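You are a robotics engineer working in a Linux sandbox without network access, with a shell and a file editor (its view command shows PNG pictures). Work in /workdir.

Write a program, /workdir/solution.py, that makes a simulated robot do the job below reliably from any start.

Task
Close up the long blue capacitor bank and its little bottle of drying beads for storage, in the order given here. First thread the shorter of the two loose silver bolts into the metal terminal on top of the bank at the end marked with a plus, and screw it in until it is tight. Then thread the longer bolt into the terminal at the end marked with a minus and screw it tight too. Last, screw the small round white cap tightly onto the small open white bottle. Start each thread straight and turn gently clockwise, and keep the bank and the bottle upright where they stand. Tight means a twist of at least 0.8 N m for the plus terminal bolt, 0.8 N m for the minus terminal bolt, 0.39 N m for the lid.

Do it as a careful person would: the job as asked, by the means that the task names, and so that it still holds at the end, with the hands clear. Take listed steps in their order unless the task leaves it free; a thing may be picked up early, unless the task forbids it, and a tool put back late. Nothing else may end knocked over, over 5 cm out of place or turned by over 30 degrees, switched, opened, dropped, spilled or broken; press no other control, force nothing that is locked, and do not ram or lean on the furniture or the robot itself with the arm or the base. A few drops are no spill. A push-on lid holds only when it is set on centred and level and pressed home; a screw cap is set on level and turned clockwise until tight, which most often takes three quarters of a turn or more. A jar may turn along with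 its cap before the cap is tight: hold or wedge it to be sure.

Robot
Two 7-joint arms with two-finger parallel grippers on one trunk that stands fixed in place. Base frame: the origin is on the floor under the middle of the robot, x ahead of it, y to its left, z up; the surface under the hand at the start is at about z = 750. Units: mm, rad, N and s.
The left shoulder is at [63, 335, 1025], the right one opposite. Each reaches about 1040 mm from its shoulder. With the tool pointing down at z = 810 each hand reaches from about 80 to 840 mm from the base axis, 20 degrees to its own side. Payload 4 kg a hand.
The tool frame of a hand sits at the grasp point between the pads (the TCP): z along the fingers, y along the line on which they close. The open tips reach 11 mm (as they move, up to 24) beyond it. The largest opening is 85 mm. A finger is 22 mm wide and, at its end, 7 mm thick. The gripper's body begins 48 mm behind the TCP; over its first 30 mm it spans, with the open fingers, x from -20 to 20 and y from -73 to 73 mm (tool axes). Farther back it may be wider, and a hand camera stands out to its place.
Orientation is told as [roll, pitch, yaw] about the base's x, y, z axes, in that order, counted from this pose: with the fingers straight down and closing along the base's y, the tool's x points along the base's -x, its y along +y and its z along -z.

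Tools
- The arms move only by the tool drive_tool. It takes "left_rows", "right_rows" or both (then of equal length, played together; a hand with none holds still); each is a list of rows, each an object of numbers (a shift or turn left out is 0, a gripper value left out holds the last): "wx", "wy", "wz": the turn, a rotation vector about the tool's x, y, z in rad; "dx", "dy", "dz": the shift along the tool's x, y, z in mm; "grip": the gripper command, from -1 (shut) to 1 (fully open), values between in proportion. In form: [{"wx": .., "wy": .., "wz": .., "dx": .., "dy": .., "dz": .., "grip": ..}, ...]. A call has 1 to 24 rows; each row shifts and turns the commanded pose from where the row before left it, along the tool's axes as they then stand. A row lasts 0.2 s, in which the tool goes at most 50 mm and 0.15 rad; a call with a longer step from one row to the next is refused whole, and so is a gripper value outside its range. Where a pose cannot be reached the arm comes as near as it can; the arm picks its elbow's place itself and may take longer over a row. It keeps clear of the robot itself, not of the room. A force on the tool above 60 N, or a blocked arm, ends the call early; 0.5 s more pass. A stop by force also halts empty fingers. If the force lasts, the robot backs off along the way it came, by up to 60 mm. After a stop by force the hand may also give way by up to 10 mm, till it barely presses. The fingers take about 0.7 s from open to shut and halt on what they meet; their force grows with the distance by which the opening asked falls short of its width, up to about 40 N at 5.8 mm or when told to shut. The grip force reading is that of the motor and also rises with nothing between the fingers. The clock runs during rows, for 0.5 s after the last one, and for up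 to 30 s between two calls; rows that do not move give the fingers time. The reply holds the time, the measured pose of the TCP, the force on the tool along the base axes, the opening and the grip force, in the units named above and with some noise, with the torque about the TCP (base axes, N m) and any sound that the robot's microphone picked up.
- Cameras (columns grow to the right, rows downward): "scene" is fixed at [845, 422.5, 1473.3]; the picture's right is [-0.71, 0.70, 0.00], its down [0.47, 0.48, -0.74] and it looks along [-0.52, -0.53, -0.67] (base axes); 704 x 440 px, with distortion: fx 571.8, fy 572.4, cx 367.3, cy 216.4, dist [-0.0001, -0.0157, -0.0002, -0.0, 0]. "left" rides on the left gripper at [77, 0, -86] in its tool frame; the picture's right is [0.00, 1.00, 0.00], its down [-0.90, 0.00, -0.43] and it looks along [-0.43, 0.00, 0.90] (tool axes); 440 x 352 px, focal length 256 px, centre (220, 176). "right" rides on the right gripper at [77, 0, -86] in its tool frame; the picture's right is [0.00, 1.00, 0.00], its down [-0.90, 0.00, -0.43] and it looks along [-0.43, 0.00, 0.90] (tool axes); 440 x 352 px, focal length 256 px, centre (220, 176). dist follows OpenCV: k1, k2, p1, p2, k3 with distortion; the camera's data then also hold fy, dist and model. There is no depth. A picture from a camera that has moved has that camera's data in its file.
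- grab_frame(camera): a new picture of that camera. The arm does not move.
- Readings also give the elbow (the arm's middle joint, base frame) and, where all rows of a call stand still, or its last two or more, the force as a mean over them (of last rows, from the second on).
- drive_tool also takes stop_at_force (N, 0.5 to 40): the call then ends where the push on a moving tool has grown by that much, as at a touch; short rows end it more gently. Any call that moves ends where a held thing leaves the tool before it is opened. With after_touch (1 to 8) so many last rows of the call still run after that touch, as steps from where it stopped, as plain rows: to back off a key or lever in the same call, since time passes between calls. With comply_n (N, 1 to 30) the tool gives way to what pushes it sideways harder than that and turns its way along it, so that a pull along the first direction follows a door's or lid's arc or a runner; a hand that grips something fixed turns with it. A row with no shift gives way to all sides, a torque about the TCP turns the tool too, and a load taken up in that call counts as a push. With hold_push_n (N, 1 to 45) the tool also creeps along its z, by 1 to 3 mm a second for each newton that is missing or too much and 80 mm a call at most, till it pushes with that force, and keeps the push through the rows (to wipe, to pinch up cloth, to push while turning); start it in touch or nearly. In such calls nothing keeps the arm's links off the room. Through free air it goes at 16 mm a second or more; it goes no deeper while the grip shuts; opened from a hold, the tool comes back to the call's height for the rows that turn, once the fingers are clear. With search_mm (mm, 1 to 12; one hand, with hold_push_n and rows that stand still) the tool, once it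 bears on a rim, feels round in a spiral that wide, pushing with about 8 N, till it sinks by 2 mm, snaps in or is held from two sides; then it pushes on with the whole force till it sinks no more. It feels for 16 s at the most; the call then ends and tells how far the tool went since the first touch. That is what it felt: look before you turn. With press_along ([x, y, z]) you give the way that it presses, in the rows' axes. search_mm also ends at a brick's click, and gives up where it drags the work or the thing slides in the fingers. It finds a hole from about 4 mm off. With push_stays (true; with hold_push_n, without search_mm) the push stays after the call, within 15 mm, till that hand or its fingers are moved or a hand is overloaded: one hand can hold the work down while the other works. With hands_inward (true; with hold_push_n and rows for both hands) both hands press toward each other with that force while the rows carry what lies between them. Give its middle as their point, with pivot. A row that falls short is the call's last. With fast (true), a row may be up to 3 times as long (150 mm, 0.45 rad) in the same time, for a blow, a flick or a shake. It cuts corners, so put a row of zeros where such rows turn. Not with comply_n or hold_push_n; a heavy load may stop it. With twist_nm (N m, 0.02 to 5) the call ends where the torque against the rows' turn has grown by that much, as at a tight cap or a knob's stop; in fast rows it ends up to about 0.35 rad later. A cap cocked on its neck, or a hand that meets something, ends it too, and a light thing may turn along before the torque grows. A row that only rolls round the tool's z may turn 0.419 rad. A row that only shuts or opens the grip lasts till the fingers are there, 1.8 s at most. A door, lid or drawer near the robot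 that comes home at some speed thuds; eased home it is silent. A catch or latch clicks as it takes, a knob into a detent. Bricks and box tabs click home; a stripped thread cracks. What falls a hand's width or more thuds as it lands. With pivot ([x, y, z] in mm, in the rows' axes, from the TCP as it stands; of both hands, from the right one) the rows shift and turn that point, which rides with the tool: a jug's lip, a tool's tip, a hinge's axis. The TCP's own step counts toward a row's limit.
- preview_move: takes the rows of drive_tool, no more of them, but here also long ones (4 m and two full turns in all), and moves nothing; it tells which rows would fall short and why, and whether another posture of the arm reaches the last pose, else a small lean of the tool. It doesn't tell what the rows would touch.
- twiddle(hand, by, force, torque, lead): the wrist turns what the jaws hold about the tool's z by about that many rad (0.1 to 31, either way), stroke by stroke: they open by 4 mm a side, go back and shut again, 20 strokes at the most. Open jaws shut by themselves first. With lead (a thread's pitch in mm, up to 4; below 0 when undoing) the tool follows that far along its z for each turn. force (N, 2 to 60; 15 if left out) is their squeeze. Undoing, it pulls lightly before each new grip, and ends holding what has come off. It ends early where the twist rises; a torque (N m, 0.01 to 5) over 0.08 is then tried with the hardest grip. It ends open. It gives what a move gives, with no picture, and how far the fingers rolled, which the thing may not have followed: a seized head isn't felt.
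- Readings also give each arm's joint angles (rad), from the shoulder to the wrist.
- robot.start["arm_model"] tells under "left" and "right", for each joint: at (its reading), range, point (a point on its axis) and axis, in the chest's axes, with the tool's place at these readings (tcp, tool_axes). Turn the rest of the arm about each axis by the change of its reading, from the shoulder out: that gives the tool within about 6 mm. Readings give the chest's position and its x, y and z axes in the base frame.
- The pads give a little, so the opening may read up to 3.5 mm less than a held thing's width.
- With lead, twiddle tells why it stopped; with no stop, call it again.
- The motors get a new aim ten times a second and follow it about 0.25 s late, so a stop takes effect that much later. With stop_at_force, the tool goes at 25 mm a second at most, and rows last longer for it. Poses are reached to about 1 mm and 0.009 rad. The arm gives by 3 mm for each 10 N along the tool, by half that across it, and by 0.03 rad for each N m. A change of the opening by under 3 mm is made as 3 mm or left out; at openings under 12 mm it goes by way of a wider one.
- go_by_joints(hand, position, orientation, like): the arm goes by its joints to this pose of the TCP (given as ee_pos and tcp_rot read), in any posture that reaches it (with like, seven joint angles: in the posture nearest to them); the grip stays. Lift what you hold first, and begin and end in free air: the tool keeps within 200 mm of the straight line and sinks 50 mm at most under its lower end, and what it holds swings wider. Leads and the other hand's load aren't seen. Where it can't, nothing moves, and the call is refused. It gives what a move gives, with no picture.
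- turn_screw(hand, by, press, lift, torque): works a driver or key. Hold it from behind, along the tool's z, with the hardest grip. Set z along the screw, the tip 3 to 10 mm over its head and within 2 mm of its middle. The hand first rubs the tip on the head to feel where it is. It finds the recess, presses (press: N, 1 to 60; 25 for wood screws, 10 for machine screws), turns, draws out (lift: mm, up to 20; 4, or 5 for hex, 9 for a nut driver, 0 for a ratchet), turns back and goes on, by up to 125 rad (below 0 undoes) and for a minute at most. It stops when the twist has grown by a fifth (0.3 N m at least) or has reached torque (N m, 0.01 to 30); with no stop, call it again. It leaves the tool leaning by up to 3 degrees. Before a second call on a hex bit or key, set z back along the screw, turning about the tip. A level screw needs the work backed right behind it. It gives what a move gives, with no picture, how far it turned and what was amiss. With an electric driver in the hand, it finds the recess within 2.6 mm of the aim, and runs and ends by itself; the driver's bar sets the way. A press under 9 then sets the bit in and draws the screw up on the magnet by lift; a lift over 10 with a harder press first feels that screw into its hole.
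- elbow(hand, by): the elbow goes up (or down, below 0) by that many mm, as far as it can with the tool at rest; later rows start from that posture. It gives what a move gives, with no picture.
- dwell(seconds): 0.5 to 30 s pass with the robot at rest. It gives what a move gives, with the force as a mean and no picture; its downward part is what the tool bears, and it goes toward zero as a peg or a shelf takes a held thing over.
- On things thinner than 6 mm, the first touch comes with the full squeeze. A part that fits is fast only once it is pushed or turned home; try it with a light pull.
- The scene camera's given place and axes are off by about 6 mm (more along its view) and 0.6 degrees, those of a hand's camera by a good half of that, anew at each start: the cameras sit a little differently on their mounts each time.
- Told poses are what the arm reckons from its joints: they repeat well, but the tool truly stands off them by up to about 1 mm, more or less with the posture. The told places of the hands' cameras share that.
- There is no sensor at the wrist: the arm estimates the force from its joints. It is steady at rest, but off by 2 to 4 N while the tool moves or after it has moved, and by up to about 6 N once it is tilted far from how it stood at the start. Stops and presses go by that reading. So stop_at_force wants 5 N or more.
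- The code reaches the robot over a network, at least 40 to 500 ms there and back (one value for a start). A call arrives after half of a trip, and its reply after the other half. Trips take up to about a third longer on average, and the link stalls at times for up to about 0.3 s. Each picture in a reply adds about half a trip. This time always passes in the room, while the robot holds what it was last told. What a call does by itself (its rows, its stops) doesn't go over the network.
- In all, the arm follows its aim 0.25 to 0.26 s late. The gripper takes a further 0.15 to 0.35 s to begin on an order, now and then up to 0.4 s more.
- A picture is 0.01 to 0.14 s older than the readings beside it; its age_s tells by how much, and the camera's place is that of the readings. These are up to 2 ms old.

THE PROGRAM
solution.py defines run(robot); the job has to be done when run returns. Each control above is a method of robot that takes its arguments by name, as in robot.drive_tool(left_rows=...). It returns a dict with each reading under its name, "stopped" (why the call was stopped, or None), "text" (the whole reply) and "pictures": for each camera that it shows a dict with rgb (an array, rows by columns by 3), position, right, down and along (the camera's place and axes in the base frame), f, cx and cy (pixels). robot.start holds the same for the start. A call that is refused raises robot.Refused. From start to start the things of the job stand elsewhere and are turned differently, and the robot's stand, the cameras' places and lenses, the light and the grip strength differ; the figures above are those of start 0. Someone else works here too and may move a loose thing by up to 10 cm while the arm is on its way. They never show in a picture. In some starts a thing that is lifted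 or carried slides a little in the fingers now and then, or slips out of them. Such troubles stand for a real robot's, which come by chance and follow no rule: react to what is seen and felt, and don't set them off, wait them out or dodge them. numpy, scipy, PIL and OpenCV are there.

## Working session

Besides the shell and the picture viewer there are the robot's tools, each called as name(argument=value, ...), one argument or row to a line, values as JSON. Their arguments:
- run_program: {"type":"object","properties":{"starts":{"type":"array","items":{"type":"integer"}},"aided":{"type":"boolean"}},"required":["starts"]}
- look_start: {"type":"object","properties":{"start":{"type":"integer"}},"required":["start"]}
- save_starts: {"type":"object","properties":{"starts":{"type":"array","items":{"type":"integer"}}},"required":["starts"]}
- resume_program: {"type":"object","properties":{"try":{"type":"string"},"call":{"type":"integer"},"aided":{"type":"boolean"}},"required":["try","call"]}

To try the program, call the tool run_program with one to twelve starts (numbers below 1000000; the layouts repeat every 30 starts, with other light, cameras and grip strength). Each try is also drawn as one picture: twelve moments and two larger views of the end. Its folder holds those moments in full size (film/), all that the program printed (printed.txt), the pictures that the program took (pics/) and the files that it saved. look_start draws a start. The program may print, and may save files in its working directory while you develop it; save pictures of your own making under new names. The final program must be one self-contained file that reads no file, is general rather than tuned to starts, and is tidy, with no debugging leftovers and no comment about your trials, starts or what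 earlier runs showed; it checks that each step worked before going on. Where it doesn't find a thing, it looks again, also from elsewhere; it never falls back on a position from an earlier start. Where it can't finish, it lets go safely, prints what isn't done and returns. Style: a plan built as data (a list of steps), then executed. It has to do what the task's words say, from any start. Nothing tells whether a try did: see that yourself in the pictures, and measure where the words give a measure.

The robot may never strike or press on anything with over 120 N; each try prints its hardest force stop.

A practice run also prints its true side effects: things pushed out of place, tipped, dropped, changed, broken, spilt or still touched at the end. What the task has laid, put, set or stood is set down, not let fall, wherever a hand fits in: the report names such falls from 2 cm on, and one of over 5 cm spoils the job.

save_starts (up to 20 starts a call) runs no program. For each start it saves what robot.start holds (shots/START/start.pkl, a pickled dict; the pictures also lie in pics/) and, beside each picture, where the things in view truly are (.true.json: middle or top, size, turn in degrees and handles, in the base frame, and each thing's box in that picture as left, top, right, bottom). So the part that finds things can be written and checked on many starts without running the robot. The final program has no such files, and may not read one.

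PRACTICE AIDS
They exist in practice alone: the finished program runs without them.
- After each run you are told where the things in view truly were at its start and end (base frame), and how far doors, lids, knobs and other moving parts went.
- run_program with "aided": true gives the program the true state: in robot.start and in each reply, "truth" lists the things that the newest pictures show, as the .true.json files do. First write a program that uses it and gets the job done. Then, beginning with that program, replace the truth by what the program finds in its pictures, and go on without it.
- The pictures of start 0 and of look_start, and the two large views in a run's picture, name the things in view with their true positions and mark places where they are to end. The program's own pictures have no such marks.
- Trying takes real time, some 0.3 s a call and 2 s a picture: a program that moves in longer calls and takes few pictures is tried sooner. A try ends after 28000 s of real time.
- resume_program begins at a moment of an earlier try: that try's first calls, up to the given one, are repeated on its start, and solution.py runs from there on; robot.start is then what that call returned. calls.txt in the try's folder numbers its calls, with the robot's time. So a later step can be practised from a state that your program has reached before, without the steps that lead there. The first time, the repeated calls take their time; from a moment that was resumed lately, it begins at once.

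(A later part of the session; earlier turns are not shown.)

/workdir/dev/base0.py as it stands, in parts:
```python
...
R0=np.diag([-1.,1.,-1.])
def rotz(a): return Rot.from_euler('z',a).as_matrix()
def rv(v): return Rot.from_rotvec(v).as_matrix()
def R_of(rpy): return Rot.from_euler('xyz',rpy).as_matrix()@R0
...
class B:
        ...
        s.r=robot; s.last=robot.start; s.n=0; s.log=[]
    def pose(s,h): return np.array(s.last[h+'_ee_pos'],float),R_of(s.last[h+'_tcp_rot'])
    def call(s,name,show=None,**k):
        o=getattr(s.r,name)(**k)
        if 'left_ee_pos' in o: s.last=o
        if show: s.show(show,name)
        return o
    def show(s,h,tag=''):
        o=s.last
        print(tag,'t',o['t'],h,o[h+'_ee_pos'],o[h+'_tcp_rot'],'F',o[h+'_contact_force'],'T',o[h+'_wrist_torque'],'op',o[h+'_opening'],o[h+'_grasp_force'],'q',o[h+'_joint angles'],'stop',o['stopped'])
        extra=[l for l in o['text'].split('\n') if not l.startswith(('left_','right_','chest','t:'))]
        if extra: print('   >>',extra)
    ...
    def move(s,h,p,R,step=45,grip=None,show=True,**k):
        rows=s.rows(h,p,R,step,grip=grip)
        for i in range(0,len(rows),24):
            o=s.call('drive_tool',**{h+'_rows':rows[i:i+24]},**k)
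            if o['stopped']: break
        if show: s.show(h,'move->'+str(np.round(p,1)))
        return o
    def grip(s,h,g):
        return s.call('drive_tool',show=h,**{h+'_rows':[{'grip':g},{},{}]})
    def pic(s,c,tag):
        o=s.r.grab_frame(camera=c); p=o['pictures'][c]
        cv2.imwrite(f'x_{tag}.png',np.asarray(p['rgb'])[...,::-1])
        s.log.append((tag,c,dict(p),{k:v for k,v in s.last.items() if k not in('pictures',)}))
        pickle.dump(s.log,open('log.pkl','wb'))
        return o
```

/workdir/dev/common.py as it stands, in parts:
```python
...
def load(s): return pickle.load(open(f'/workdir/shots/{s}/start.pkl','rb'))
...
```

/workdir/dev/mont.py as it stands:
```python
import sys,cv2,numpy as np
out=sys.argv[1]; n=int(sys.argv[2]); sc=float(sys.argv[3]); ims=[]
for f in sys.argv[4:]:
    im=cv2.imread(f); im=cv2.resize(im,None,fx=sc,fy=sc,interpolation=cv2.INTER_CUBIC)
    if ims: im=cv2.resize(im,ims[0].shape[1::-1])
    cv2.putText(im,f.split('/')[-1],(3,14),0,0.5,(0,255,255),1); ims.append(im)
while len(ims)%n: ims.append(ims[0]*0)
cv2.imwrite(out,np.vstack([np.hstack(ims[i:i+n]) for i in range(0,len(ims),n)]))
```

View /workdir/dev/t.png

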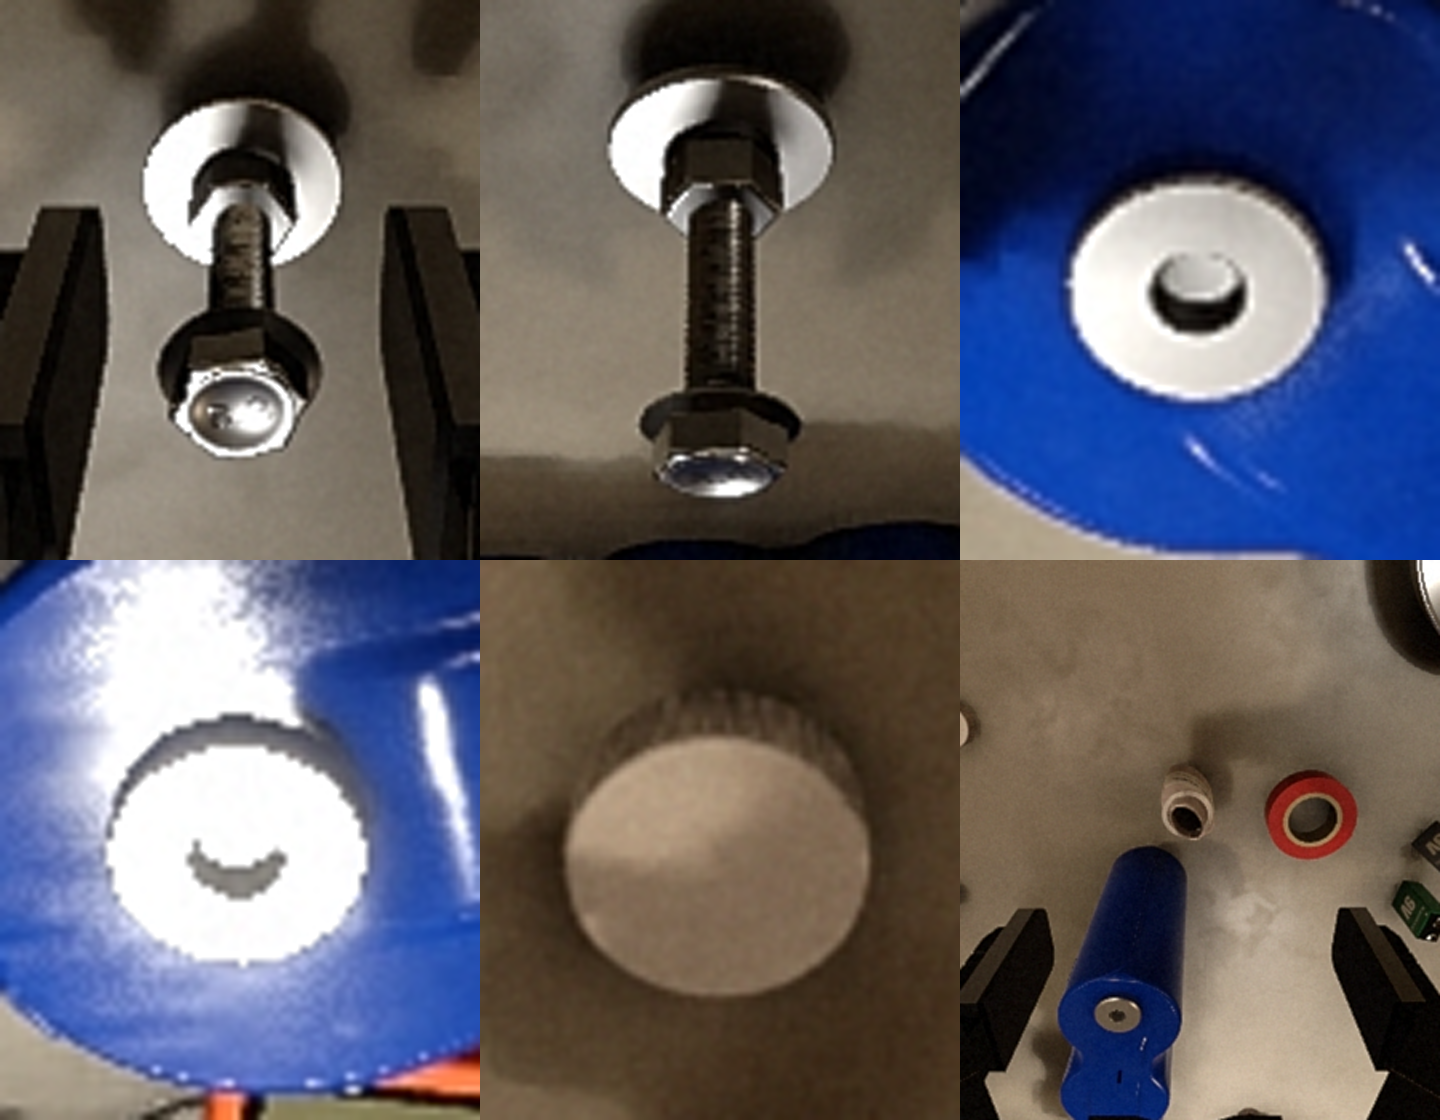

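```bash
cd /workdir && cat > dev/e2.py <<'E'
def run(robot):
    b=B(robot); T={t['name']:t for t in robot.start['truth']}
    h='right'
    bolt=np.array(T['plus terminal bolt']['centre'])
    bank=T['supercapacitor bank']; c=np.array(bank['centre']); a=np.radians(bank['yaw']); u=np.array([np.cos(a),np.sin(a),0])
    term=c-156*u; term[2]=893
    def turn(h,a):
        n=int(np.ceil(abs(a)/0.4)); b.call('drive_tool',show=h,**{h+'_rows':[{'wz':a/n}]*n+[{},{}]})
    def spin(h,tag,s):
        for i in range(4):
            b.pic(h,f'{tag}_{i}')
            if i<3: turn(h,s*np.pi/2)
    b.move(h,term+[0,0,120],R0); spin(h,'t120',1)
    b.move(h,term+[0,0,30],b.pose(h)[1]); spin(h,'t30',-1)
    b.move(h,term+[0,0,100],R0)
    b.move(h,[bolt[0],bolt[1],990],R0); b.pic(h,'b990')
    b.move(h,[bolt[0],bolt[1],835],R0); spin(h,'b835',1)
    turn(h,-1.5*np.pi)
    b.move(h,[bolt[0],bolt[1]-100,1050],R0)
    h='left'
    lid=np.array(T['lid']['centre']); bo=np.array(T['silica gel bottle']['centre'])
    b.move(h,[lid[0],lid[1],790],R0); spin(h,'lid',-1)
    b.move(h,[lid[0],lid[1],1000],b.pose(h)[1]); spin(h,'lid1000',1)
    b.move(h,[bo[0],bo[1],1000],R0); b.pic(h,'bot1000')
    b.move(h,[bo[0],bo[1],930],R0); spin(h,'bot930',-1); turn(h,1.5*np.pi)
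    b.move(h,[bo[0],bo[1],930],rotz(1.57)@R0)
    b.move(h,[bo[0],bo[1]+40,930],rotz(1.57)@R0);  b.pic(h,'bot930s')
    b.move(h,[bo[0],bo[1]+40,1000],R0)
    b.move(h,[bo[0]-60,bo[1]+50,900],R0)
    b.move(h,[bo[0]-50,bo[1]+30,830],rv([0,-0.7,0])@R0);  b.pic(h,'botside')
    b.move(h,[350,300,1050],R0)
E
cat dev/base0.py dev/e2.py > solution.py
```

```text
(no output)
```

run_program(
  starts=[0],
  aided=true,
)

```text
start 0: the program ran to its end; ended at 91 s after 64 calls; force stops 0; side effects: none; picture: runs/004_start0/film.png
truly, at the start (base frame, mm): supercapacitor bank middle [569.0, -50.0, 821.0], turned 104.0 degrees; silica gel bottle middle [533.0, 185.0, 782.0], turned 148.0 degrees; plus terminal bolt middle [380.0, -130.0, 776.0], turned 90.0 degrees; plus terminal nut middle [380.0, -130.0, 765.0], turned to 90.0 degrees (shut 0.0, open 7862.0); plus terminal washer middle [380.0, -130.0, 758.0], slid to -0.2 (shut 0.0, open 27.0); minus terminal bolt middle [380.0, 30.0, 784.0], turned 90.0 degrees; minus terminal nut middle [380.0, 30.0, 765.0], turned to 90.0 degrees (shut 0.0, open 12470.0); minus terminal washer middle [380.0, 30.0, 758.0], slid to -0.2 (shut 0.0, open 43.0); lid middle [370.0, 170.0, 756.0], turned 90.0 degrees
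truly, at the end (base frame, mm): supercapacitor bank middle [569.0, -50.0, 821.0], turned 104.0 degrees; silica gel bottle middle [533.0, 185.0, 782.0], turned 148.0 degrees; plus terminal bolt middle [380.0, -130.0, 776.0], turned 90.0 degrees; plus terminal nut middle [380.0, -130.0, 765.0], turned to 90.0 degrees (shut 0.0, open 7862.0); plus terminal washer middle [380.0, -130.0, 758.0], slid to -0.2 (shut 0.0, open 27.0); lid middle [370.0, 170.0, 756.0], turned 90.0 degrees; minus terminal bolt middle [380.0, 30.0, 784.0], turned 90.0 degrees; minus terminal nut middle [380.0, 30.0, 765.0], turned to 90.0 degrees (shut 0.0, open 12470.0); minus terminal washer middle [380.0, 30.0, 758.0], slid to -0.2 (shut 0.0, open 43.0); insulating tape middle [620.0, 200.0, 759.0], turned 90.0 degrees; steel parts dish middle [650.0, 395.0, 771.0], turned 90.0 degrees
truly, parts that move: plus terminal nut turns from 0 (shut) to 7862 (open) degrees: 90 at the start, 90 to 90 on the way, 90 at the end; plus terminal washer slides from 0 (shut) to 27 (open) mm: -0.2 at the start, -0.2 to -0.2 on the way, -0.2 at the end; minus terminal nut turns from 0 (shut) to 12470 (open) degrees: 90 at the start, 90 to 90 on the way, 90 at the end; minus terminal washer slides from 0 (shut) to 43 (open) mm: -0.2 at the start, -0.2 to -0.2 on the way, -0.2 at the end; multimeter hold button slides from 0 (shut) to 2 (open) mm: -0 at the start, -0 to -0 on the way, -0 at the end; multimeter range dial turns from 0 (shut) to 180 (open) degrees: 54 at the start, 54 to 54 on the way, 54 at the end; black probe-end clip lever turns from 0 (shut) to 38 (open) degrees: 3.1 at the start, 3.1 to 3.1 on the way, 3.1 at the end; red probe-end clip lever turns from 0 (shut) to 38 (open) degrees: 3.4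 at the start, 3.4 to 3.4 on the way, 3.4 at the end
.234] stop None
   >> ["left joints allow a turn about the tool's z of: [2.618, -5.236]"]
drive_tool t 69.2 left [532.6, 184.8, 929.7] [-0.002, -0.002, 3.142] F [-1.2, 1.5, -0.1] T [-0.42, -0.09, -0.06] op 85.2 0.1 q [0.935, 0.764, 1.155, 1.541, -0.714, 1.311, 0.307] stop None
   >> ["left joints allow a turn about the tool's z of: [4.189, -3.665]"]
drive_tool t 72.1 left [532.5, 184.5, 929.8] [0.003, 0.008, -1.571] F [-0.7, -0.7, 0.1] T [0.14, 0.06, -0.06] op 85.2 0.1 q [1.023, 1.009, 1.56, 1.546, -1.005, 1.569, -1.049] stop None
   >> ["left joints allow a turn about the tool's z of: [5.76, -2.094]"]
drive_tool t 77.2 left [532.7, 184.9, 929.8] [0.002, 0.0, 0.0] F [-1.3, -0.4, 0.7] T [0.11, 0.01, -0.02] op 85.2 0.1 q [-0.344, 0.948, -1.346, 1.487, 0.925, 1.44, 2.117] stop None
   >> ["left joints allow a turn about the tool's z of: [1.047, -6.283]"]
move->[533. 185. 930.] t 80.3 left [532.6, 184.2, 930.3] [-0.001, -0.002, 1.569] F [-1.7, 0.5, -0.7] T [-0.03, -0.23, -0.03] op 85.2 0.0 q [-0.253, 0.757, -1.002, 1.492, 0.658, 1.253, 0.74] stop None
   >> ["left joints allow a turn about the tool's z of: [2.618, -5.236]"]
move->[533. 225. 930.] t 81.2 left [533.3, 225.5, 930.1] [-0.003, 0.002, 1.565] F [-0.9, -0.4, -0.6] T [0.04, 0.04, -0.01] op 85.2 0.1 q [-0.354, 0.74, -1.012, 1.531, 0.653, 1.234, 0.817] stop None
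   >> ["left joints allow a turn about the tool's z of: [2.618, -5.236]"]
move->[ 533.  225. 1000.] t 84.6 left [532.9, 225.0, 999.2] [0.0, 0.005, 0.002] F [-1.6, 0.3, -0.3] T [-0.16, -0.08, 0.0] op 85.2 0.1 q [-0.436, 0.864, -1.419, 1.389, 0.848, 1.578, 2.243] stop None
   >> ["left joints allow a turn about the tool's z of: [1.047, -6.109]"]
move->[473. 235. 900.] t 86.0 left [473.0, 235.1, 899.8] [-0.004, -0.002, 0.005] F [-1.0, 0.1, 0.3] T [0.05, 0.06, -0.11] op 85.2 0.0 q [-0.541, 0.915, -1.398, 1.784, 0.941, 1.302, 2.04] stop None
   >> ["left joints allow a turn about the tool's z of: [1.222, -6.283]"]
move->[483. 215. 830.] t 88.2 left [483.4, 214.6, 830.4] [0.003, -0.705, -0.002] F [-0.5, 2.0, 2.0] T [-0.32, 0.07, -0.23] op 85.2 0.1 q [-0.255, 0.937, -1.101, 2.47, 2.122, 1.241, 0.766] stop None
   >> ["left joints allow a turn about the tool's z of: [3.491, -4.189]"]
move->[ 350  300 1050] t 91.1 left [351.1, 299.5, 1049.8] [-0.007, -0.003, -0.004] F [-0.3, 0.2, -1.0] T [-0.05, 0.17, -0.04] op 85.2 0.1 q [-1.03, 0.719, -1.957, 1.848, 0.654, 1.595, 2.135] stop None
   >> ["left joints allow a turn about the tool's z of: [1.396, -6.109]"]
```

```bash
cd /workdir/runs/004_start0 && grep -v '>>' printed.txt | cut -c1-200 | head -16; python3 /workdir/dev/mont.py /workdir/dev/t.png 4 0.9 x_t30_?.png x_b835_?.png x_lid_?.png x_bot930_0.png x_bot930_2.png x_bot930s.png x_botside.png
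```

```text
move->[ 606.7 -201.4 1013. ] t 1.6 right [606.7, -201.2, 1012.7] [0.0, 0.005, -0.002] F [-0.2, -1.2, -1.5] T [0.03, -0.07, -0.04] op 85.2 0.1 q [-0.082, 0.733, -0.702, 1.04, 0.445, 1.508, 2.63] stop N
drive_tool t 4.1 right [606.4, -201.6, 1012.7] [0.0, -0.001, -1.569] F [0.4, -0.8, -1.6] T [0.13, -0.11, -0.01] op 85.2 0.1 q [0.492, 0.665, 0.545, 1.082, -0.326, 1.475, 1.559] stop None
drive_tool t 7.1 right [606.2, -201.3, 1012.8] [-0.003, 0.0, 3.14] F [-0.7, -1.1, -0.9] T [0.09, -0.23, 0.02] op 85.2 0.0 q [0.686, 0.775, 1.045, 1.096, -0.653, 1.587, 0.19] stop None
drive_tool t 10.0 right [606.7, -201.5, 1012.9] [0.002, -0.003, 1.573] F [0.2, -1.0, -1.3] T [0.17, 0.02, 0.01] op 85.2 0.1 q [0.754, 0.895, 1.358, 1.094, -0.883, 1.714, -1.255] stop None
move->[ 606.7 -201.4  923. ] t 11.6 right [606.8, -201.1, 923.2] [0.0, 0.0, 1.572] F [0.1, -1.4, -1.5] T [0.17, -0.01, 0.0] op 85.2 0.1 q [0.796, 0.991, 1.323, 1.279, -0.948, 1.532, -1.171] stop None
drive_tool t 14.2 right [607.0, -201.5, 923.7] [0.003, 0.004, -3.142] F [-0.8, -0.1, -1.3] T [-0.01, -0.2, -0.05] op 85.2 0.0 q [0.319, 0.693, 0.166, 1.258, -0.11, 1.197, -0.15] stop None
drive_tool t 16.7 right [607.0, -201.7, 923.2] [0.0, -0.004, -1.571] F [0.9, -1.2, -1.4] T [0.12, 0.06, 0.02] op 85.2 0.1 q [-0.227, 0.92, -1.033, 1.225, 0.77, 1.395, 0.834] stop None
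drive_tool t 19.6 right [607.1, -201.8, 923.2] [0.003, 0.0, 0.004] F [-0.2, -0.2, -0.7] T [0.01, -0.12, 0.0] op 85.2 0.2 q [-0.291, 1.063, -1.339, 1.223, 1.016, 1.546, 2.278] stop None
move->[ 606.7 -201.4  993. ] t 21.2 right [606.5, -201.3, 993.8] [-0.002, 0.002, -0.007] F [-0.6, -2.0, -1.6] T [0.16, -0.11, 0.09] op 85.2 0.0 q [-0.255, 0.988, -1.375, 1.082, 0.969, 1.689, 2.332] st
move->[ 380. -130.  990.] t 23.3 right [379.0, -130.2, 988.8] [-0.005, -0.003, 0.002] F [0.1, -0.4, -0.5] T [0.05, 0.01, -0.08] op 85.2 0.0 q [-0.342, 0.733, -1.564, 1.77, 0.749, 1.422, 1.785] stop No
move->[ 380. -130.  835.] t 25.3 right [380.8, -129.3, 834.6] [0.004, 0.003, 0.0] F [0.3, -0.5, -0.8] T [0.07, 0.06, 0.0] op 85.2 0.0 q [-0.222, 0.932, -1.293, 2.007, 1.04, 1.101, 1.58] stop None
drive_tool t 27.8 right [381.3, -129.2, 835.1] [-0.003, 0.004, -1.569] F [-0.1, -1.1, -1.7] T [0.06, 0.0, 0.01] op 85.2 0.0 q [0.398, 0.492, -0.206, 2.026, 0.152, 0.639, 0.871] stop None
drive_tool t 30.2 right [380.9, -129.0, 834.8] [-0.005, 0.0, -3.14] F [1.5, -0.9, -0.8] T [0.05, 0.21, 0.05] op 85.2 0.1 q [1.211, 0.63, 0.953, 2.061, -0.724, 0.822, 0.182] stop None
drive_tool t 33.1 right [380.8, -129.6, 835.1] [0.002, -0.007, 1.569] F [0.1, -0.3, -1.2] T [-0.1, 0.06, -0.04] op 85.2 0.1 q [1.407, 0.949, 1.447, 2.068, -1.054, 1.203, -1.051] stop None
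drive_tool t 37.8 right [380.8, -129.2, 834.7] [0.007, 0.0, -0.001] F [0.5, -1.2, -0.3] T [0.08, 0.06, -0.1] op 85.2 0.0 q [-0.232, 0.949, -1.319, 2.011, 1.061, 1.119, 1.559] stop None
move->[ 380. -230. 1050.] t 39.7 right [379.4, -229.5, 1050.7] [0.0, -0.003, 0.004] F [1.1, 0.3, -1.2] T [-0.13, 0.17, -0.1] op 85.2 0.0 q [-0.717, 0.716, -1.819, 1.742, 0.693, 1.6, 1.993] stop None
```

View /workdir/dev/t.png

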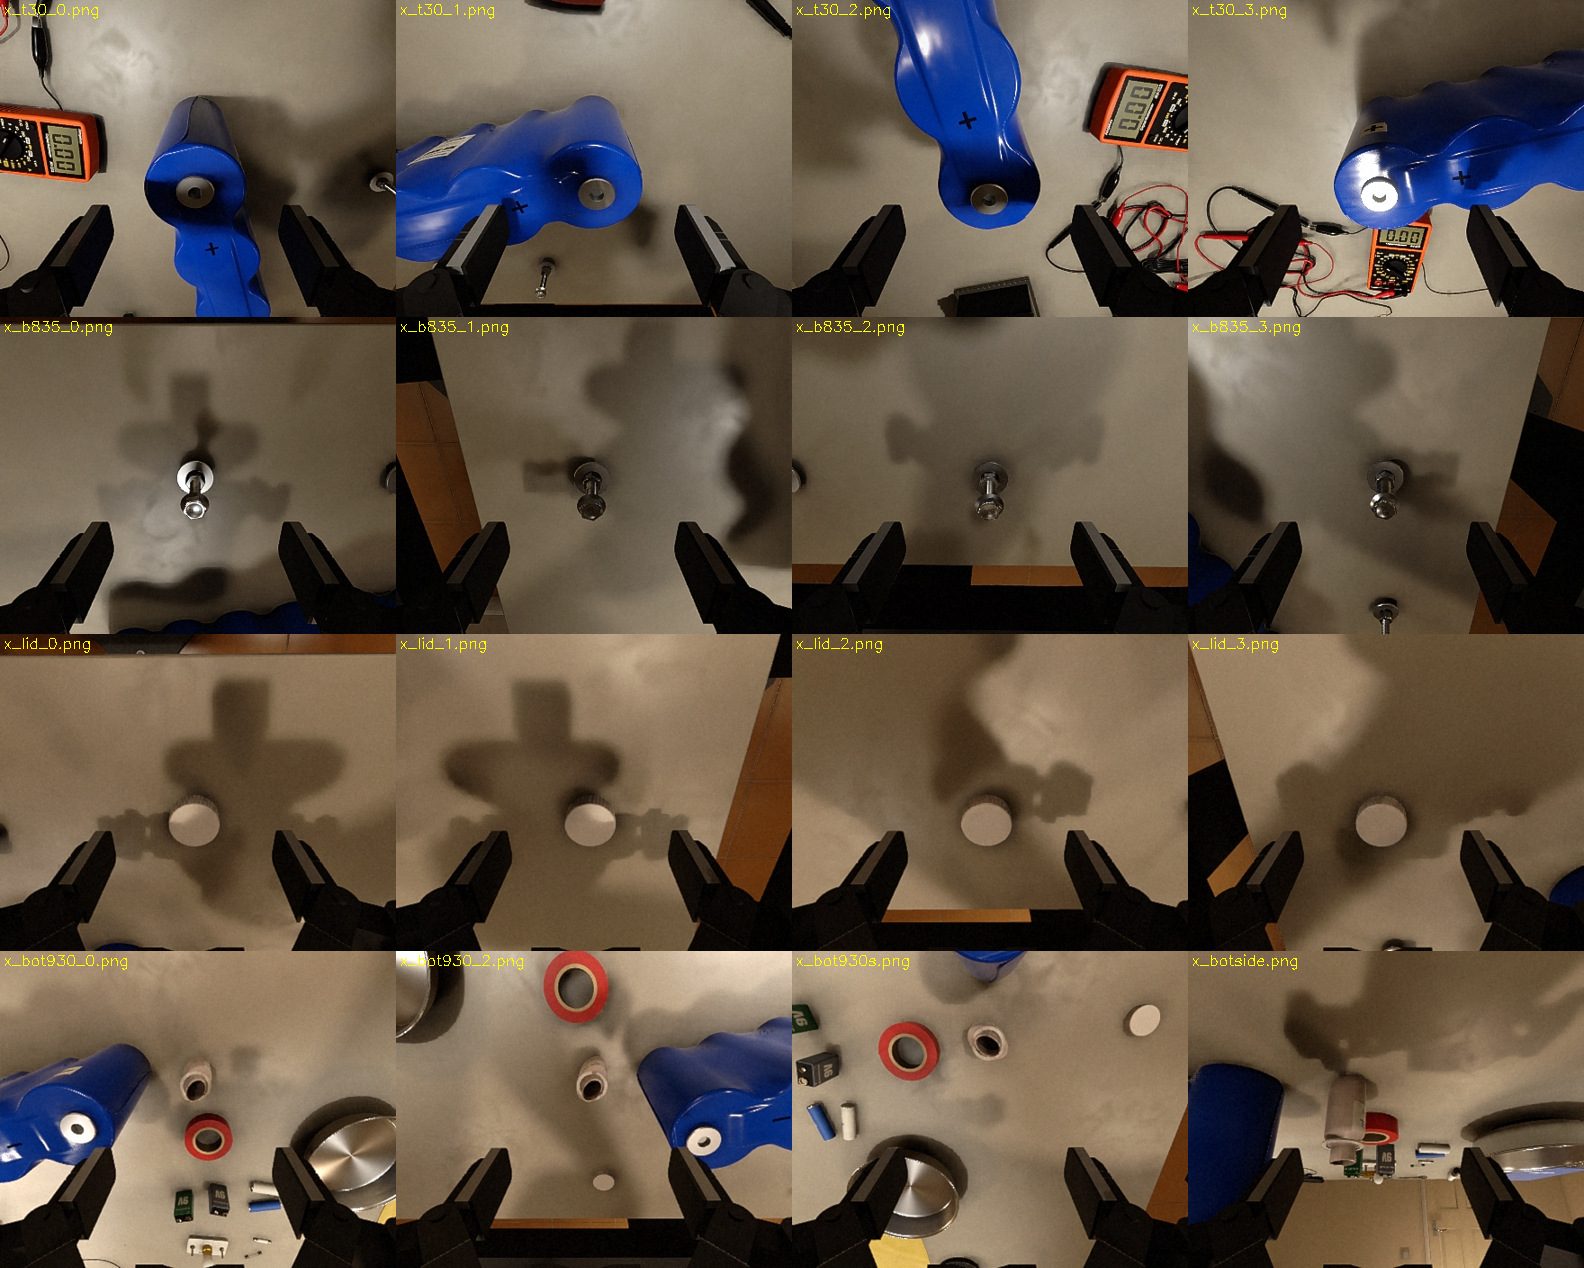

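```bash
cd /workdir/dev && cat > vis0.py <<'E'
import numpy as np, cv2, pickle
from scipy.optimize import least_squares
from scipy.ndimage import map_coordinates
from base0 import *
class V:
    def __init__(s,p):
        s.rgb=np.asarray(p['rgb']); s.p=np.array(p['position'],float); M=np.array([p['right'],p['down'],p['along']],float)
        u,_,vt=np.linalg.svd(M); s.M=u@vt; s.f=p['f']; s.c=np.array([p['cx'],p['cy']])
    def proj(s,P):
        q=(np.asarray(P)-s.p)@s.M.T; return q[...,:2]/q[...,2:]*s.f+s.c
    def hit(s,uv,z):
        uv=np.asarray(uv,float); d=np.concatenate([(uv-s.c)/s.f,np.ones(uv.shape[:-1]+(1,))],-1)@s.M
        return s.p+d*((z-s.p[2])/d[...,2:])
    def sample(s,P):
        uv=s.proj(P).astype(np.float32); return cv2.remap(s.rgb.astype(np.float32),uv[...,0],uv[...,1],cv2.INTER_CUBIC,borderMode=cv2.BORDER_REPLICATE)
    def rect(s,c,half,res):
        g=np.arange(-half,half+res/2,res); X,Y=np.meshgrid(g+c[0],g+c[1]); return s.sample(np.dstack([X,Y,X*0+c[2]]))
def ring(v,c,r,half,res=0.25):
    H=half+r+2; im=np.sqrt(np.maximum(v.rect(c,H,res),0)+5); im=cv2.GaussianBlur(im,(0,0),1.0)
    gy,gx=np.gradient(im,axis=(0,1)); n=int(half/res); m=int(round(H/res)); S=0
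    for t in np.arange(64)*np.pi/32:
        i,j=m+int(round(r*np.sin(t)/res)),m+int(round(r*np.cos(t)/res))
        sl=np.s_[i-n:i+n+1,j-n:j+n+1]
        g=np.linalg.norm(gx[sl]*np.cos(t)+gy[sl]*np.sin(t),axis=-1); S=S+g/(g+0.25)
    i,j=np.unravel_index(S.argmax(),S.shape); return np.array([c[0]+(j-n)*res,c[1]+(i-n)*res,c[2]]),S.max()/64
def edges(v,c,r,w=1.0):
    t=np.arange(90)*np.pi/45; e=np.c_[np.cos(t),np.sin(t),0*t]; s=np.arange(-w,w+.01,0.05)
    I=v.sample(c+e[:,None]*(r+s)[None,:,None]); g=np.linalg.norm(np.gradient(cv2.GaussianBlur(I,(0,1),3),axis=1),axis=-1)
    k=g.argmax(1); ok=(k>1)&(k<len(s)-2); return v.proj(c+e*(r+s[k])[:,None])[ok]
def fit(v,uv,c):
    P=v.hit(uv,c[2])[:,:2]; r=np.linalg.norm(P-c[:2],axis=1).mean()
    o=least_squares(lambda x:np.linalg.norm(P-x[:2],axis=1)-x[2],[c[0],c[1],r],loss='cauchy',f_scale=0.15); return o.x,np.median(abs(o.fun))
E
cat > m1.py <<'E'
from vis0 import *
L={t:(V(p),o,c) for t,c,p,o in pickle.load(open('../runs/004_start0/log.pkl','rb'))}
obs={}
tiles=[]
for name,tags,c0,r0 in [('term',[f't120_{i}' for i in range(4)]+[f't30_{i}' for i in range(4)],[607,-201,893],12),('washer',[f'b835_{i}' for i in range(4)],[380,-130,759],14),('lid',[f'lid_{i}' for i in range(4)]+[f'lid1000_{i}' for i in range(4)],[370,170,762],15.3),('mouth',[f'bot930_{i}' for i in range(4)],[533,185,814],9.5)]:
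    for t in tags:
        v=L[t][0]; best=max((ring(v,np.array(c0,float),r,8)+(r,) for r in r0+np.arange(-1.5,1.6,.5)),key=lambda x:x[1])
        uv=edges(v,best[0],best[2]); x,e=fit(v,uv,best[0]); print(name,t,np.round(x,2),round(e,2),round(best[1],2))
        obs.setdefault(name,[]).append((t,uv))
        tiles.append(np.clip(v.rect([x[0],x[1],c0[2]],24,0.25),0,255).astype(np.uint8))
cv2.imwrite('t.png',np.vstack([np.hstack(tiles[i:i+8]) for i in (0,8,16)])[...,::-1])
import copy
for names in (['term','washer'],['lid']):
  def res(x):
    out=[x[:3]/3.5*.3,x[3:6]/0.006*.3]
    for k,n in enumerate(names):
        c=x[6+4*k:10+4*k]
        for t,uv in obs[n]:
            v=copy.copy(L[t][0]); R=R_of(L[t][1][L[t][2]+'_tcp_rot']); v.p=v.p+R@x[:3]; v.M=v.M@rv(R@x[3:6]).T
            out.append((np.linalg.norm(v.hit(uv,c[2])[:,:2]-c[:2],axis=1)-c[3])*0.3)
    return np.concatenate(out)
  x0=np.r_[np.zeros(6),[607,-201,893,12,380,-130,759,14] if len(names)==2 else [370,170,762,15.3]]
  o=least_squares(res,x0,loss='soft_l1',f_scale=0.1); print(np.round(o.x,4),np.median(abs(o.fun))/.3)
E
python3 m1.py
```

```text
term t120_0 [ 609.36 -204.91   10.94] 0.18 0.51
term t120_1 [ 607.64 -206.02   10.89] 0.05 0.91
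term t120_2 [ 606.43 -203.77   11.01] 0.12 0.86
term t120_3 [ 607.83 -202.47   10.85] 0.07 0.9
term t30_0 [ 608.32 -200.53   11.43] 0.08 0.87
term t30_1 [ 604.24 -204.     11.35] 0.05 0.85
term t30_2 [ 607.46 -207.97   11.41] 0.08 0.87
term t30_3 [ 611.53 -204.98   11.09] 0.09 0.88
washer b835_0 [ 382.99 -130.75   14.25] 0.12 0.84
washer b835_1 [ 379.94 -132.35   14.24] 0.2 0.65
washer b835_2 [ 377.39 -129.42   14.04] 0.12 0.62
washer b835_3 [ 380.75 -127.29   14.42] 0.19 0.7
lid lid_0 [368.38 167.36  14.9 ] 0.05 0.85
lid lid_1 [372.49 168.04  14.85] 0.07 0.85
lid lid_2 [371.97 172.52  14.87] 0.1 0.84
lid lid_3 [367.39 171.58  14.94] 0.05 0.84
lid lid1000_0 [366.89 170.74  14.99] 0.08 0.77
lid lid1000_1 [371.17 172.62  14.96] 0.11 0.77
lid lid1000_2 [372.83 168.72  15.05] 0.08 0.79
lid lid1000_3 [369.05 167.18  15.04] 0.08 0.78
mouth bot930_0 [531.68 183.17   8.5 ] 0.5 0.72
mouth bot930_1 [537.39 183.3    8.27] 0.38 0.74
mouth bot930_2 [538.19 187.1   11.43] 0.12 0.74
mouth bot930_3 [529.32 187.13   8.51] 0.3 0.7
[-2.724100e+00  5.256000e-01 -6.188000e-01  1.300000e-03  5.900000e-03
 -7.000000e-04  6.077981e+02 -2.041488e+02  9.015438e+02  1.047310e+01
  3.803630e+02 -1.299332e+02  7.680798e+02  1.344670e+01] 0.18328882648751765
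[-8.220000e-01  2.432100e+00  1.009300e+00 -1.300000e-03  4.000000e-04
  0.000000e+00  3.700239e+02  1.698479e+02  7.594437e+02  1.508940e+01] 0.12072326840521264
```

View /workdir/dev/t.png

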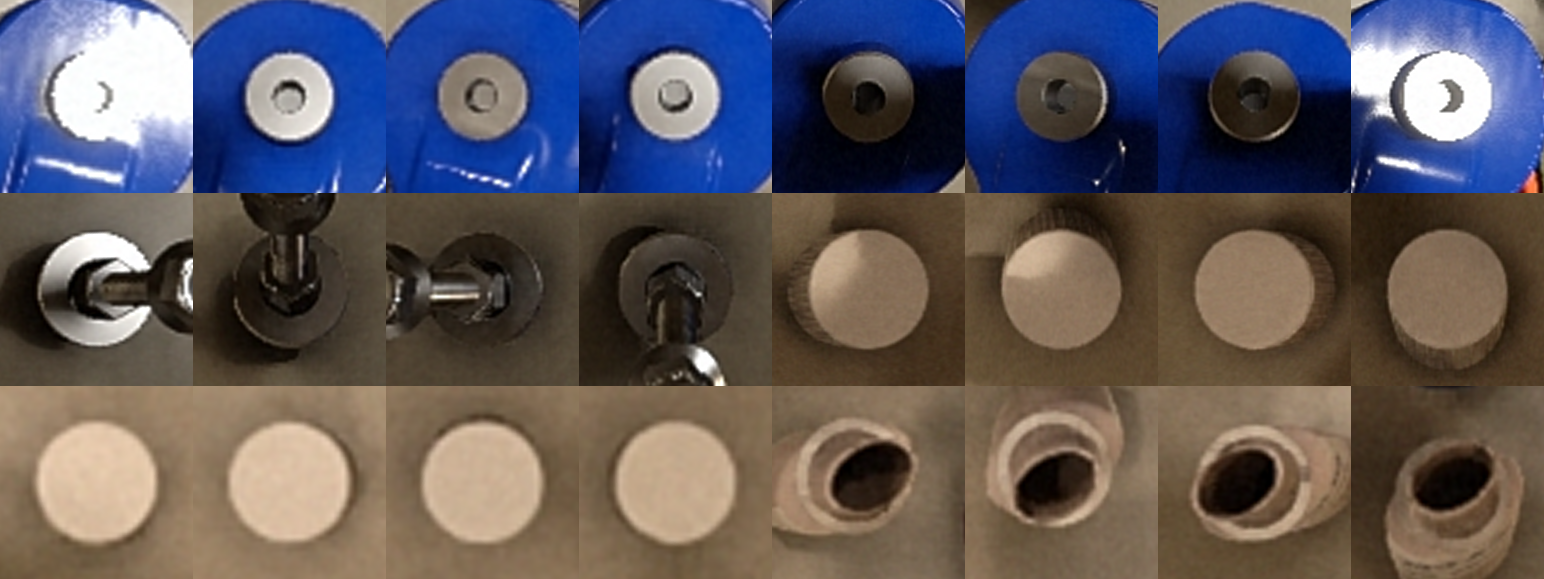

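```bash
cd /workdir && python3 - <<'E'
s=open('dev/base0.py').read()
s=s.replace("""        print(tag,'t',o['t'],h,o[h+'_ee_pos'],o[h+'_tcp_rot'],'F',o[h+'_contact_force'],'T',o[h+'_wrist_torque'],'op',o[h+'_opening'],o[h+'_grasp_force'],'q',o[h+'_joint angles'],'stop',o['stopped'])""",
"""        print(tag,'t',o['t'],h[0],o[h+'_ee_pos'],o[h+'_tcp_rot'],'F',o[h+'_contact_force'],'T',o[h+'_wrist_torque'],'op',o[h+'_opening'],o[h+'_grasp_force'],'q7',o[h+'_joint angles'][6],'stop',o['stopped'])""")
s=s.replace("('left_','right_','chest','t:')","('left_','right_','chest','t:','left joints allow','right joints allow')")
s+='''
    def tr(s,c,*names):
        o=s.r.grab_frame(camera=c)
        for t in o.get('truth',[]):
            if any(n in t['name'] for n in names): print('      truth',t['name'],t['centre'],t.get('yaw'),t.get('tilt'),t.get('now'))
'''
open('dev/base0.py','w').write(s)
E
cat > dev/e3.py <<'E'
def run(robot):
    b=B(robot); h='right'
    R=rotz(-np.pi/2)@R0
    b.move(h,[380.3,-129.9,960],R,grip=-0.3)
    b.move(h,[380.3,-129.9,830],R)
    b.move(h,[380.3,-129.9,819.5],R,step=5)
    b.move(h,[380.3,-129.9,819.5],R,step=5); b.pic(h,'pre')
    b.grip(h,-1); b.pic(h,'grip'); b.tr(h,'plus')
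    b.move(h,[380.3,-129.9,990],R); b.pic(h,'lift'); b.tr(h,'plus')
    b.move(h,[607.8,-204.2,990],R)
    b.move(h,[607.8,-204.2,967],R,step=8)
    b.move(h,[607.8,-204.2,967],R,step=8); b.pic(h,'over'); b.tr(h,'plus')
    b.call('drive_tool',show=h,right_rows=[{'dz':1}]*14,stop_at_force=6); b.pic(h,'touch'); b.tr(h,'plus')
    b.call('drive_tool',show=h,right_rows=[{}]*5,hold_push_n=8,search_mm=4); b.pic(h,'search'); b.tr(h,'plus')
    for i in range(4):
        b.call('twiddle',show=h,hand=h,by=3.0,lead=1.25,torque=1.0); b.pic(h,f'tw{i}'); b.tr(h,'plus','super')
E
cat dev/base0.py dev/e3.py > solution.py
```

```text
(no output)
```

run_program(
  starts=[0],
  aided=true,
)

```text
start 0: the program ran to its end; ended at 115 s after 34 calls; force stops 0; side effects: none; picture: runs/005_start0/film.png
truly, at the start (base frame, mm): supercapacitor bank middle [569.0, -50.0, 821.0], turned 104.0 degrees; silica gel bottle middle [533.0, 185.0, 782.0], turned 148.0 degrees; plus terminal bolt middle [380.0, -130.0, 776.0], turned 90.0 degrees; plus terminal nut middle [380.0, -130.0, 765.0], turned to 90.0 degrees (shut 0.0, open 7862.0); plus terminal washer middle [380.0, -130.0, 758.0], slid to -0.2 (shut 0.0, open 27.0); minus terminal bolt middle [380.0, 30.0, 784.0], turned 90.0 degrees; minus terminal nut middle [380.0, 30.0, 765.0], turned to 90.0 degrees (shut 0.0, open 12470.0); minus terminal washer middle [380.0, 30.0, 758.0], slid to -0.2 (shut 0.0, open 43.0); lid middle [370.0, 170.0, 756.0], turned 90.0 degrees
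truly, at the end (base frame, mm): supercapacitor bank middle [571.0, -54.0, 821.0], turned 104.0 degrees; silica gel bottle middle [533.0, 185.0, 782.0], turned 148.0 degrees; plus terminal bolt middle [609.0, -208.0, 916.0], turned 109.0 degrees; plus terminal nut middle [609.0, -208.0, 905.0], turned to 90.0 degrees (shut 0.0, open 7862.0); plus spring washer middle [609.0, -208.0, 901.0], slid to 0.3 (shut 0.0, open 28.0); plus terminal washer middle [609.0, -208.0, 899.0], slid to -0.2 (shut 0.0, open 27.0); multimeter hold button middle [773.0, -207.0, 781.0], slid to -0.0 (shut 0.0, open 2.0); black probe-end clip lever middle [758.0, -281.0, 761.0], turned to 3.1 degrees (shut 0.0, open 38.0); black probe-end clip middle [759.0, -278.0, 755.0], turned -101.0 degrees; multimeter range dial middle [806.0, -187.0, 784.0], turned to 54.0 degrees (shut 0.0, open 180.0); multimeter middle [789.0, -185.0, 766.0], turned 83.0 degrees; black test probe middle [728.0, -343.0, 756.0], turned 57.0 degrees; red probe-end clip lever middle [774.0, -333.0, 764.0], turned to 3.4 degrees (shut 0.0, open 38.0); red probe-end clip middle [777.0, -330.0, 758.0], turned -95.0 degrees; red banana plug middle [846.0, -201.0, 783.0], turned 83.0 degrees; black banana plug middle [849.0, -182.0, 783.0], turned 83.0 degrees
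truly, parts that move: plus terminal nut turns from 0 (shut) to 7862 (open) degrees: 90 at the start, 90 to 90 on the way, 90 at the end; plus terminal washer slides from 0 (shut) to 27 (open) mm: -0.2 at the start, -0.2 to -0.2 on the way, -0.2 at the end; minus terminal nut turns from 0 (shut) to 12470 (open) degrees: 90 at the start, 90 to 90 on the way, 90 at the end; minus terminal washer slides from 0 (shut) to 43 (open) mm: -0.2 at the start, -0.2 to -0.2 on the way, -0.2 at the end; multimeter hold button slides from 0 (shut) to 2 (open) mm: -0 at the start, -0 to -0 on the way, -0 at the end; black probe-end clip lever turns from 0 (shut) to 38 (open) degrees: 3.1 at the start, 3.1 to 3.1 on the way, 3.1 at the end; multimeter range dial turns from 0 (shut) to 180 (open) degrees: 54 at the start, 54 to 54 on the way, 54 at the end; plus spring washer slides from 0 (shut) to 28 (open) mm: 0.3 at the start, 0.3 to 0.3 on the way, 0.3 at the end
, 6.6] T [0.15, 0.14, 0.0] op 12.8 39.9 q7 1.166 stop None
   >> ['the right tool went since the first touch: [1.2, -3.6, -0.6]']
      truth plus terminal bolt [609.0, -208.0, 919.0] 77.0 0 None
      truth plus terminal nut [609.0, -208.0, 908.0] None None 90.0
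      truth plus spring washer [609.0, -208.0, 903.0] None None 0.3
      truth plus terminal washer [609.0, -208.0, 901.0] None None -0.2
twiddle t 46.7 r [608.2, -211.4, 957.8] [-0.009, -0.002, 1.688] F [2.1, -1.6, -1.2] T [0.11, 0.06, -0.03] op 20.0 1.1 q7 -1.518 stop None
   >> ['fingers rolled: 3.002', 'strokes: 2']
      truth supercapacitor bank [571.0, -53.0, 821.0] 104.0 0 None
      truth plus terminal bolt [609.0, -208.0, 918.0] -95.0 0 None
      truth plus terminal nut [609.0, -208.0, 907.0] None None 90.0
      truth plus spring washer [609.0, -208.0, 903.0] None None 0.3
      truth plus terminal washer [609.0, -208.0, 901.0] None None -0.2
twiddle t 65.4 r [608.3, -208.3, 957.8] [-0.003, -0.005, 0.78] F [0.3, -0.9, -0.6] T [0.05, 0.04, 0.02] op 26.0 0.1 q7 -2.337 stop None
   >> ['fingers rolled: 3.002', 'strokes: 3']
      truth supercapacitor bank [571.0, -54.0, 821.0] 104.0 0 None
      truth plus terminal bolt [608.0, -208.0, 917.0] 93.0 0 None
      truth plus terminal nut [608.0, -208.0, 907.0] None None 90.0
      truth plus spring washer [608.0, -208.0, 902.0] None None 0.3
      truth plus terminal washer [608.0, -208.0, 900.0] None None -0.2
twiddle t 89.8 r [608.7, -207.6, 957.9] [-0.01, -0.001, 0.917] F [0.4, -0.4, -0.7] T [-0.01, 0.05, -0.03] op 26.0 0.1 q7 -2.222 stop None
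   >> ['fingers rolled: 3.002', 'strokes: 3']
      truth supercapacitor bank [571.0, -54.0, 821.0] 104.0 0 None
      truth plus terminal bolt [609.0, -208.0, 917.0] -79.0 0 None
      truth plus terminal nut [609.0, -208.0, 906.0] None None 90.0
      truth plus spring washer [609.0, -208.0, 902.0] None None 0.3
      truth plus terminal washer [609.0, -208.0, 900.0] None None -0.2
twiddle t 114.0 r [608.4, -208.4, 956.9] [-0.012, -0.003, 1.052] F [0.4, -1.7, 0.1] T [0.14, 0.04, -0.08] op 26.0 0.2 q7 -2.096 stop None
   >> ['fingers rolled: 3.002', 'strokes: 3']
      truth supercapacitor bank [571.0, -54.0, 821.0] 104.0 0 None
      truth plus terminal bolt [609.0, -208.0, 916.0] 109.0 0 None
      truth plus terminal nut [609.0, -208.0, 905.0] None None 90.0
      truth plus spring washer [609.0, -208.0, 901.0] None None 0.3
      truth plus terminal washer [609.0, -208.0, 899.0] None None -0.2
```

```bash
cd /workdir/runs/005_start0 && grep -v 'washer\|nut' printed.txt | cut -c1-220 | head -24; tail -14 calls.txt; python3 /workdir/dev/mont.py /workdir/dev/t.png 3 1.1 x_pre.png x_grip.png x_lift.png x_over.png x_touch.png x_tw3.png
```

```text
move->[ 380.3 -129.9  960. ] t 3.2 r [379.7, -129.5, 960.0] [-0.005, -0.002, -1.569] F [-0.4, -0.7, -1.6] T [-0.02, -0.11, 0.0] op 29.2 0.0 q7 0.84 stop None
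move->[ 380.3 -129.9  830. ] t 4.5 r [381.1, -130.2, 830.3] [0.0, 0.002, -1.569] F [0.1, 0.1, -1.6] T [0.06, -0.01, 0.01] op 29.2 0.1 q7 0.689 stop None
move->[ 380.3 -129.9  819.5] t 5.8 r [381.2, -129.7, 819.8] [0.003, 0.003, -1.571] F [-0.2, -1.0, 0.3] T [0.17, -0.08, 0.05] op 29.2 0.1 q7 0.672 stop None
move->[ 380.3 -129.9  819.5] t 6.8 r [379.7, -129.6, 818.8] [0.003, 0.003, -1.571] F [-1.1, -1.1, -0.2] T [0.2, -0.26, 0.04] op 29.2 0.0 q7 0.668 stop None
drive_tool t 9.0 r [380.1, -128.8, 820.6] [-0.002, -0.002, -1.571] F [0.4, -1.6, 3.5] T [0.28, -0.04, 0.03] op 13.2 39.8 q7 0.67 stop None
      truth plus terminal bolt [380.0, -130.0, 776.0] 80.0 0 None
move->[ 380.3 -129.9  990. ] t 11.2 r [379.2, -130.4, 989.1] [0.002, -0.002, -1.577] F [0.5, -1.3, -2.1] T [0.11, 0.13, 0.01] op 13.2 39.5 q7 0.852 stop None
      truth plus terminal bolt [379.0, -131.0, 944.0] 80.0 0 None
move->[ 607.8 -204.2  990. ] t 13.9 r [607.5, -203.9, 989.2] [0.0, -0.002, -1.569] F [-0.8, 0.0, -1.6] T [-0.02, -0.21, -0.03] op 13.2 39.7 q7 1.178 stop None
move->[ 607.8 -204.2  967. ] t 15.2 r [608.2, -204.0, 967.4] [0.0, 0.0, -1.569] F [0.7, -0.6, -1.3] T [0.13, 0.06, 0.03] op 13.2 40.1 q7 1.171 stop None
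move->[ 607.8 -204.2  967. ] t 16.2 r [608.2, -204.0, 967.4] [0.0, 0.0, -1.569] F [0.7, -0.5, -1.2] T [0.12, 0.06, 0.04] op 13.2 40.1 q7 1.171 stop None
      truth plus terminal bolt [608.0, -205.0, 922.0] 80.0 1 None
drive_tool t 19.0 r [608.2, -203.4, 964.3] [0.0, 0.0, -1.569] F [-0.3, 0.5, -0.9] T [0.01, 0.02, -0.04] op 13.2 39.9 q7 1.169 stop stopped in row 8 (right hand): the force on the tool changed by as much as was asked; the
   >> ["stopped in row 8 (right hand): the force on the tool changed by as much as was asked; the commanded pose now lies on the row's line, as far along as the tool got"]
      truth plus terminal bolt [608.0, -204.0, 919.0] 80.0 0 None
drive_tool t 37.0 r [609.3, -207.1, 963.4] [0.005, 0.012, -1.586] F [0.5, 3.0, 6.6] T [0.15, 0.14, 0.0] op 12.8 39.9 q7 1.166 stop None
   >> ['the right tool went since the first touch: [1.2, -3.6, -0.6]']
      truth plus terminal bolt [609.0, -208.0, 919.0] 77.0 0 None
twiddle t 46.7 r [608.2, -211.4, 957.8] [-0.009, -0.002, 1.688] F [2.1, -1.6, -1.2] T [0.11, 0.06, -0.03] op 20.0 1.1 q7 -1.518 stop None
   >> ['fingers rolled: 3.002', 'strokes: 2']
      truth supercapacitor bank [571.0, -53.0, 821.0] 104.0 0 None
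      truth plus terminal bolt [609.0, -208.0, 918.0] -95.0 0 None
twiddle t 65.4 r [608.3, -208.3, 957.8] [-0.003, -0.005, 0.78] F [0.3, -0.9, -0.6] T [0.05, 0.04, 0.02] op 26.0 0.1 q7 -2.337 stop None
   >> ['fingers rolled: 3.002', 'strokes: 3']
21 37.2 s grab_frame
22 37.5 s grab_frame
23 46.7 s twiddle
24 46.9 s grab_frame
25 47.3 s grab_frame
26 65.4 s twiddle
27 65.6 s grab_frame
28 65.9 s grab_frame
29 89.8 s twiddle
30 90.1 s grab_frame
31 90.4 s grab_frame
32 114.0 s twiddle
33 114.2 s grab_frame
34 114.6 s grab_frame
```

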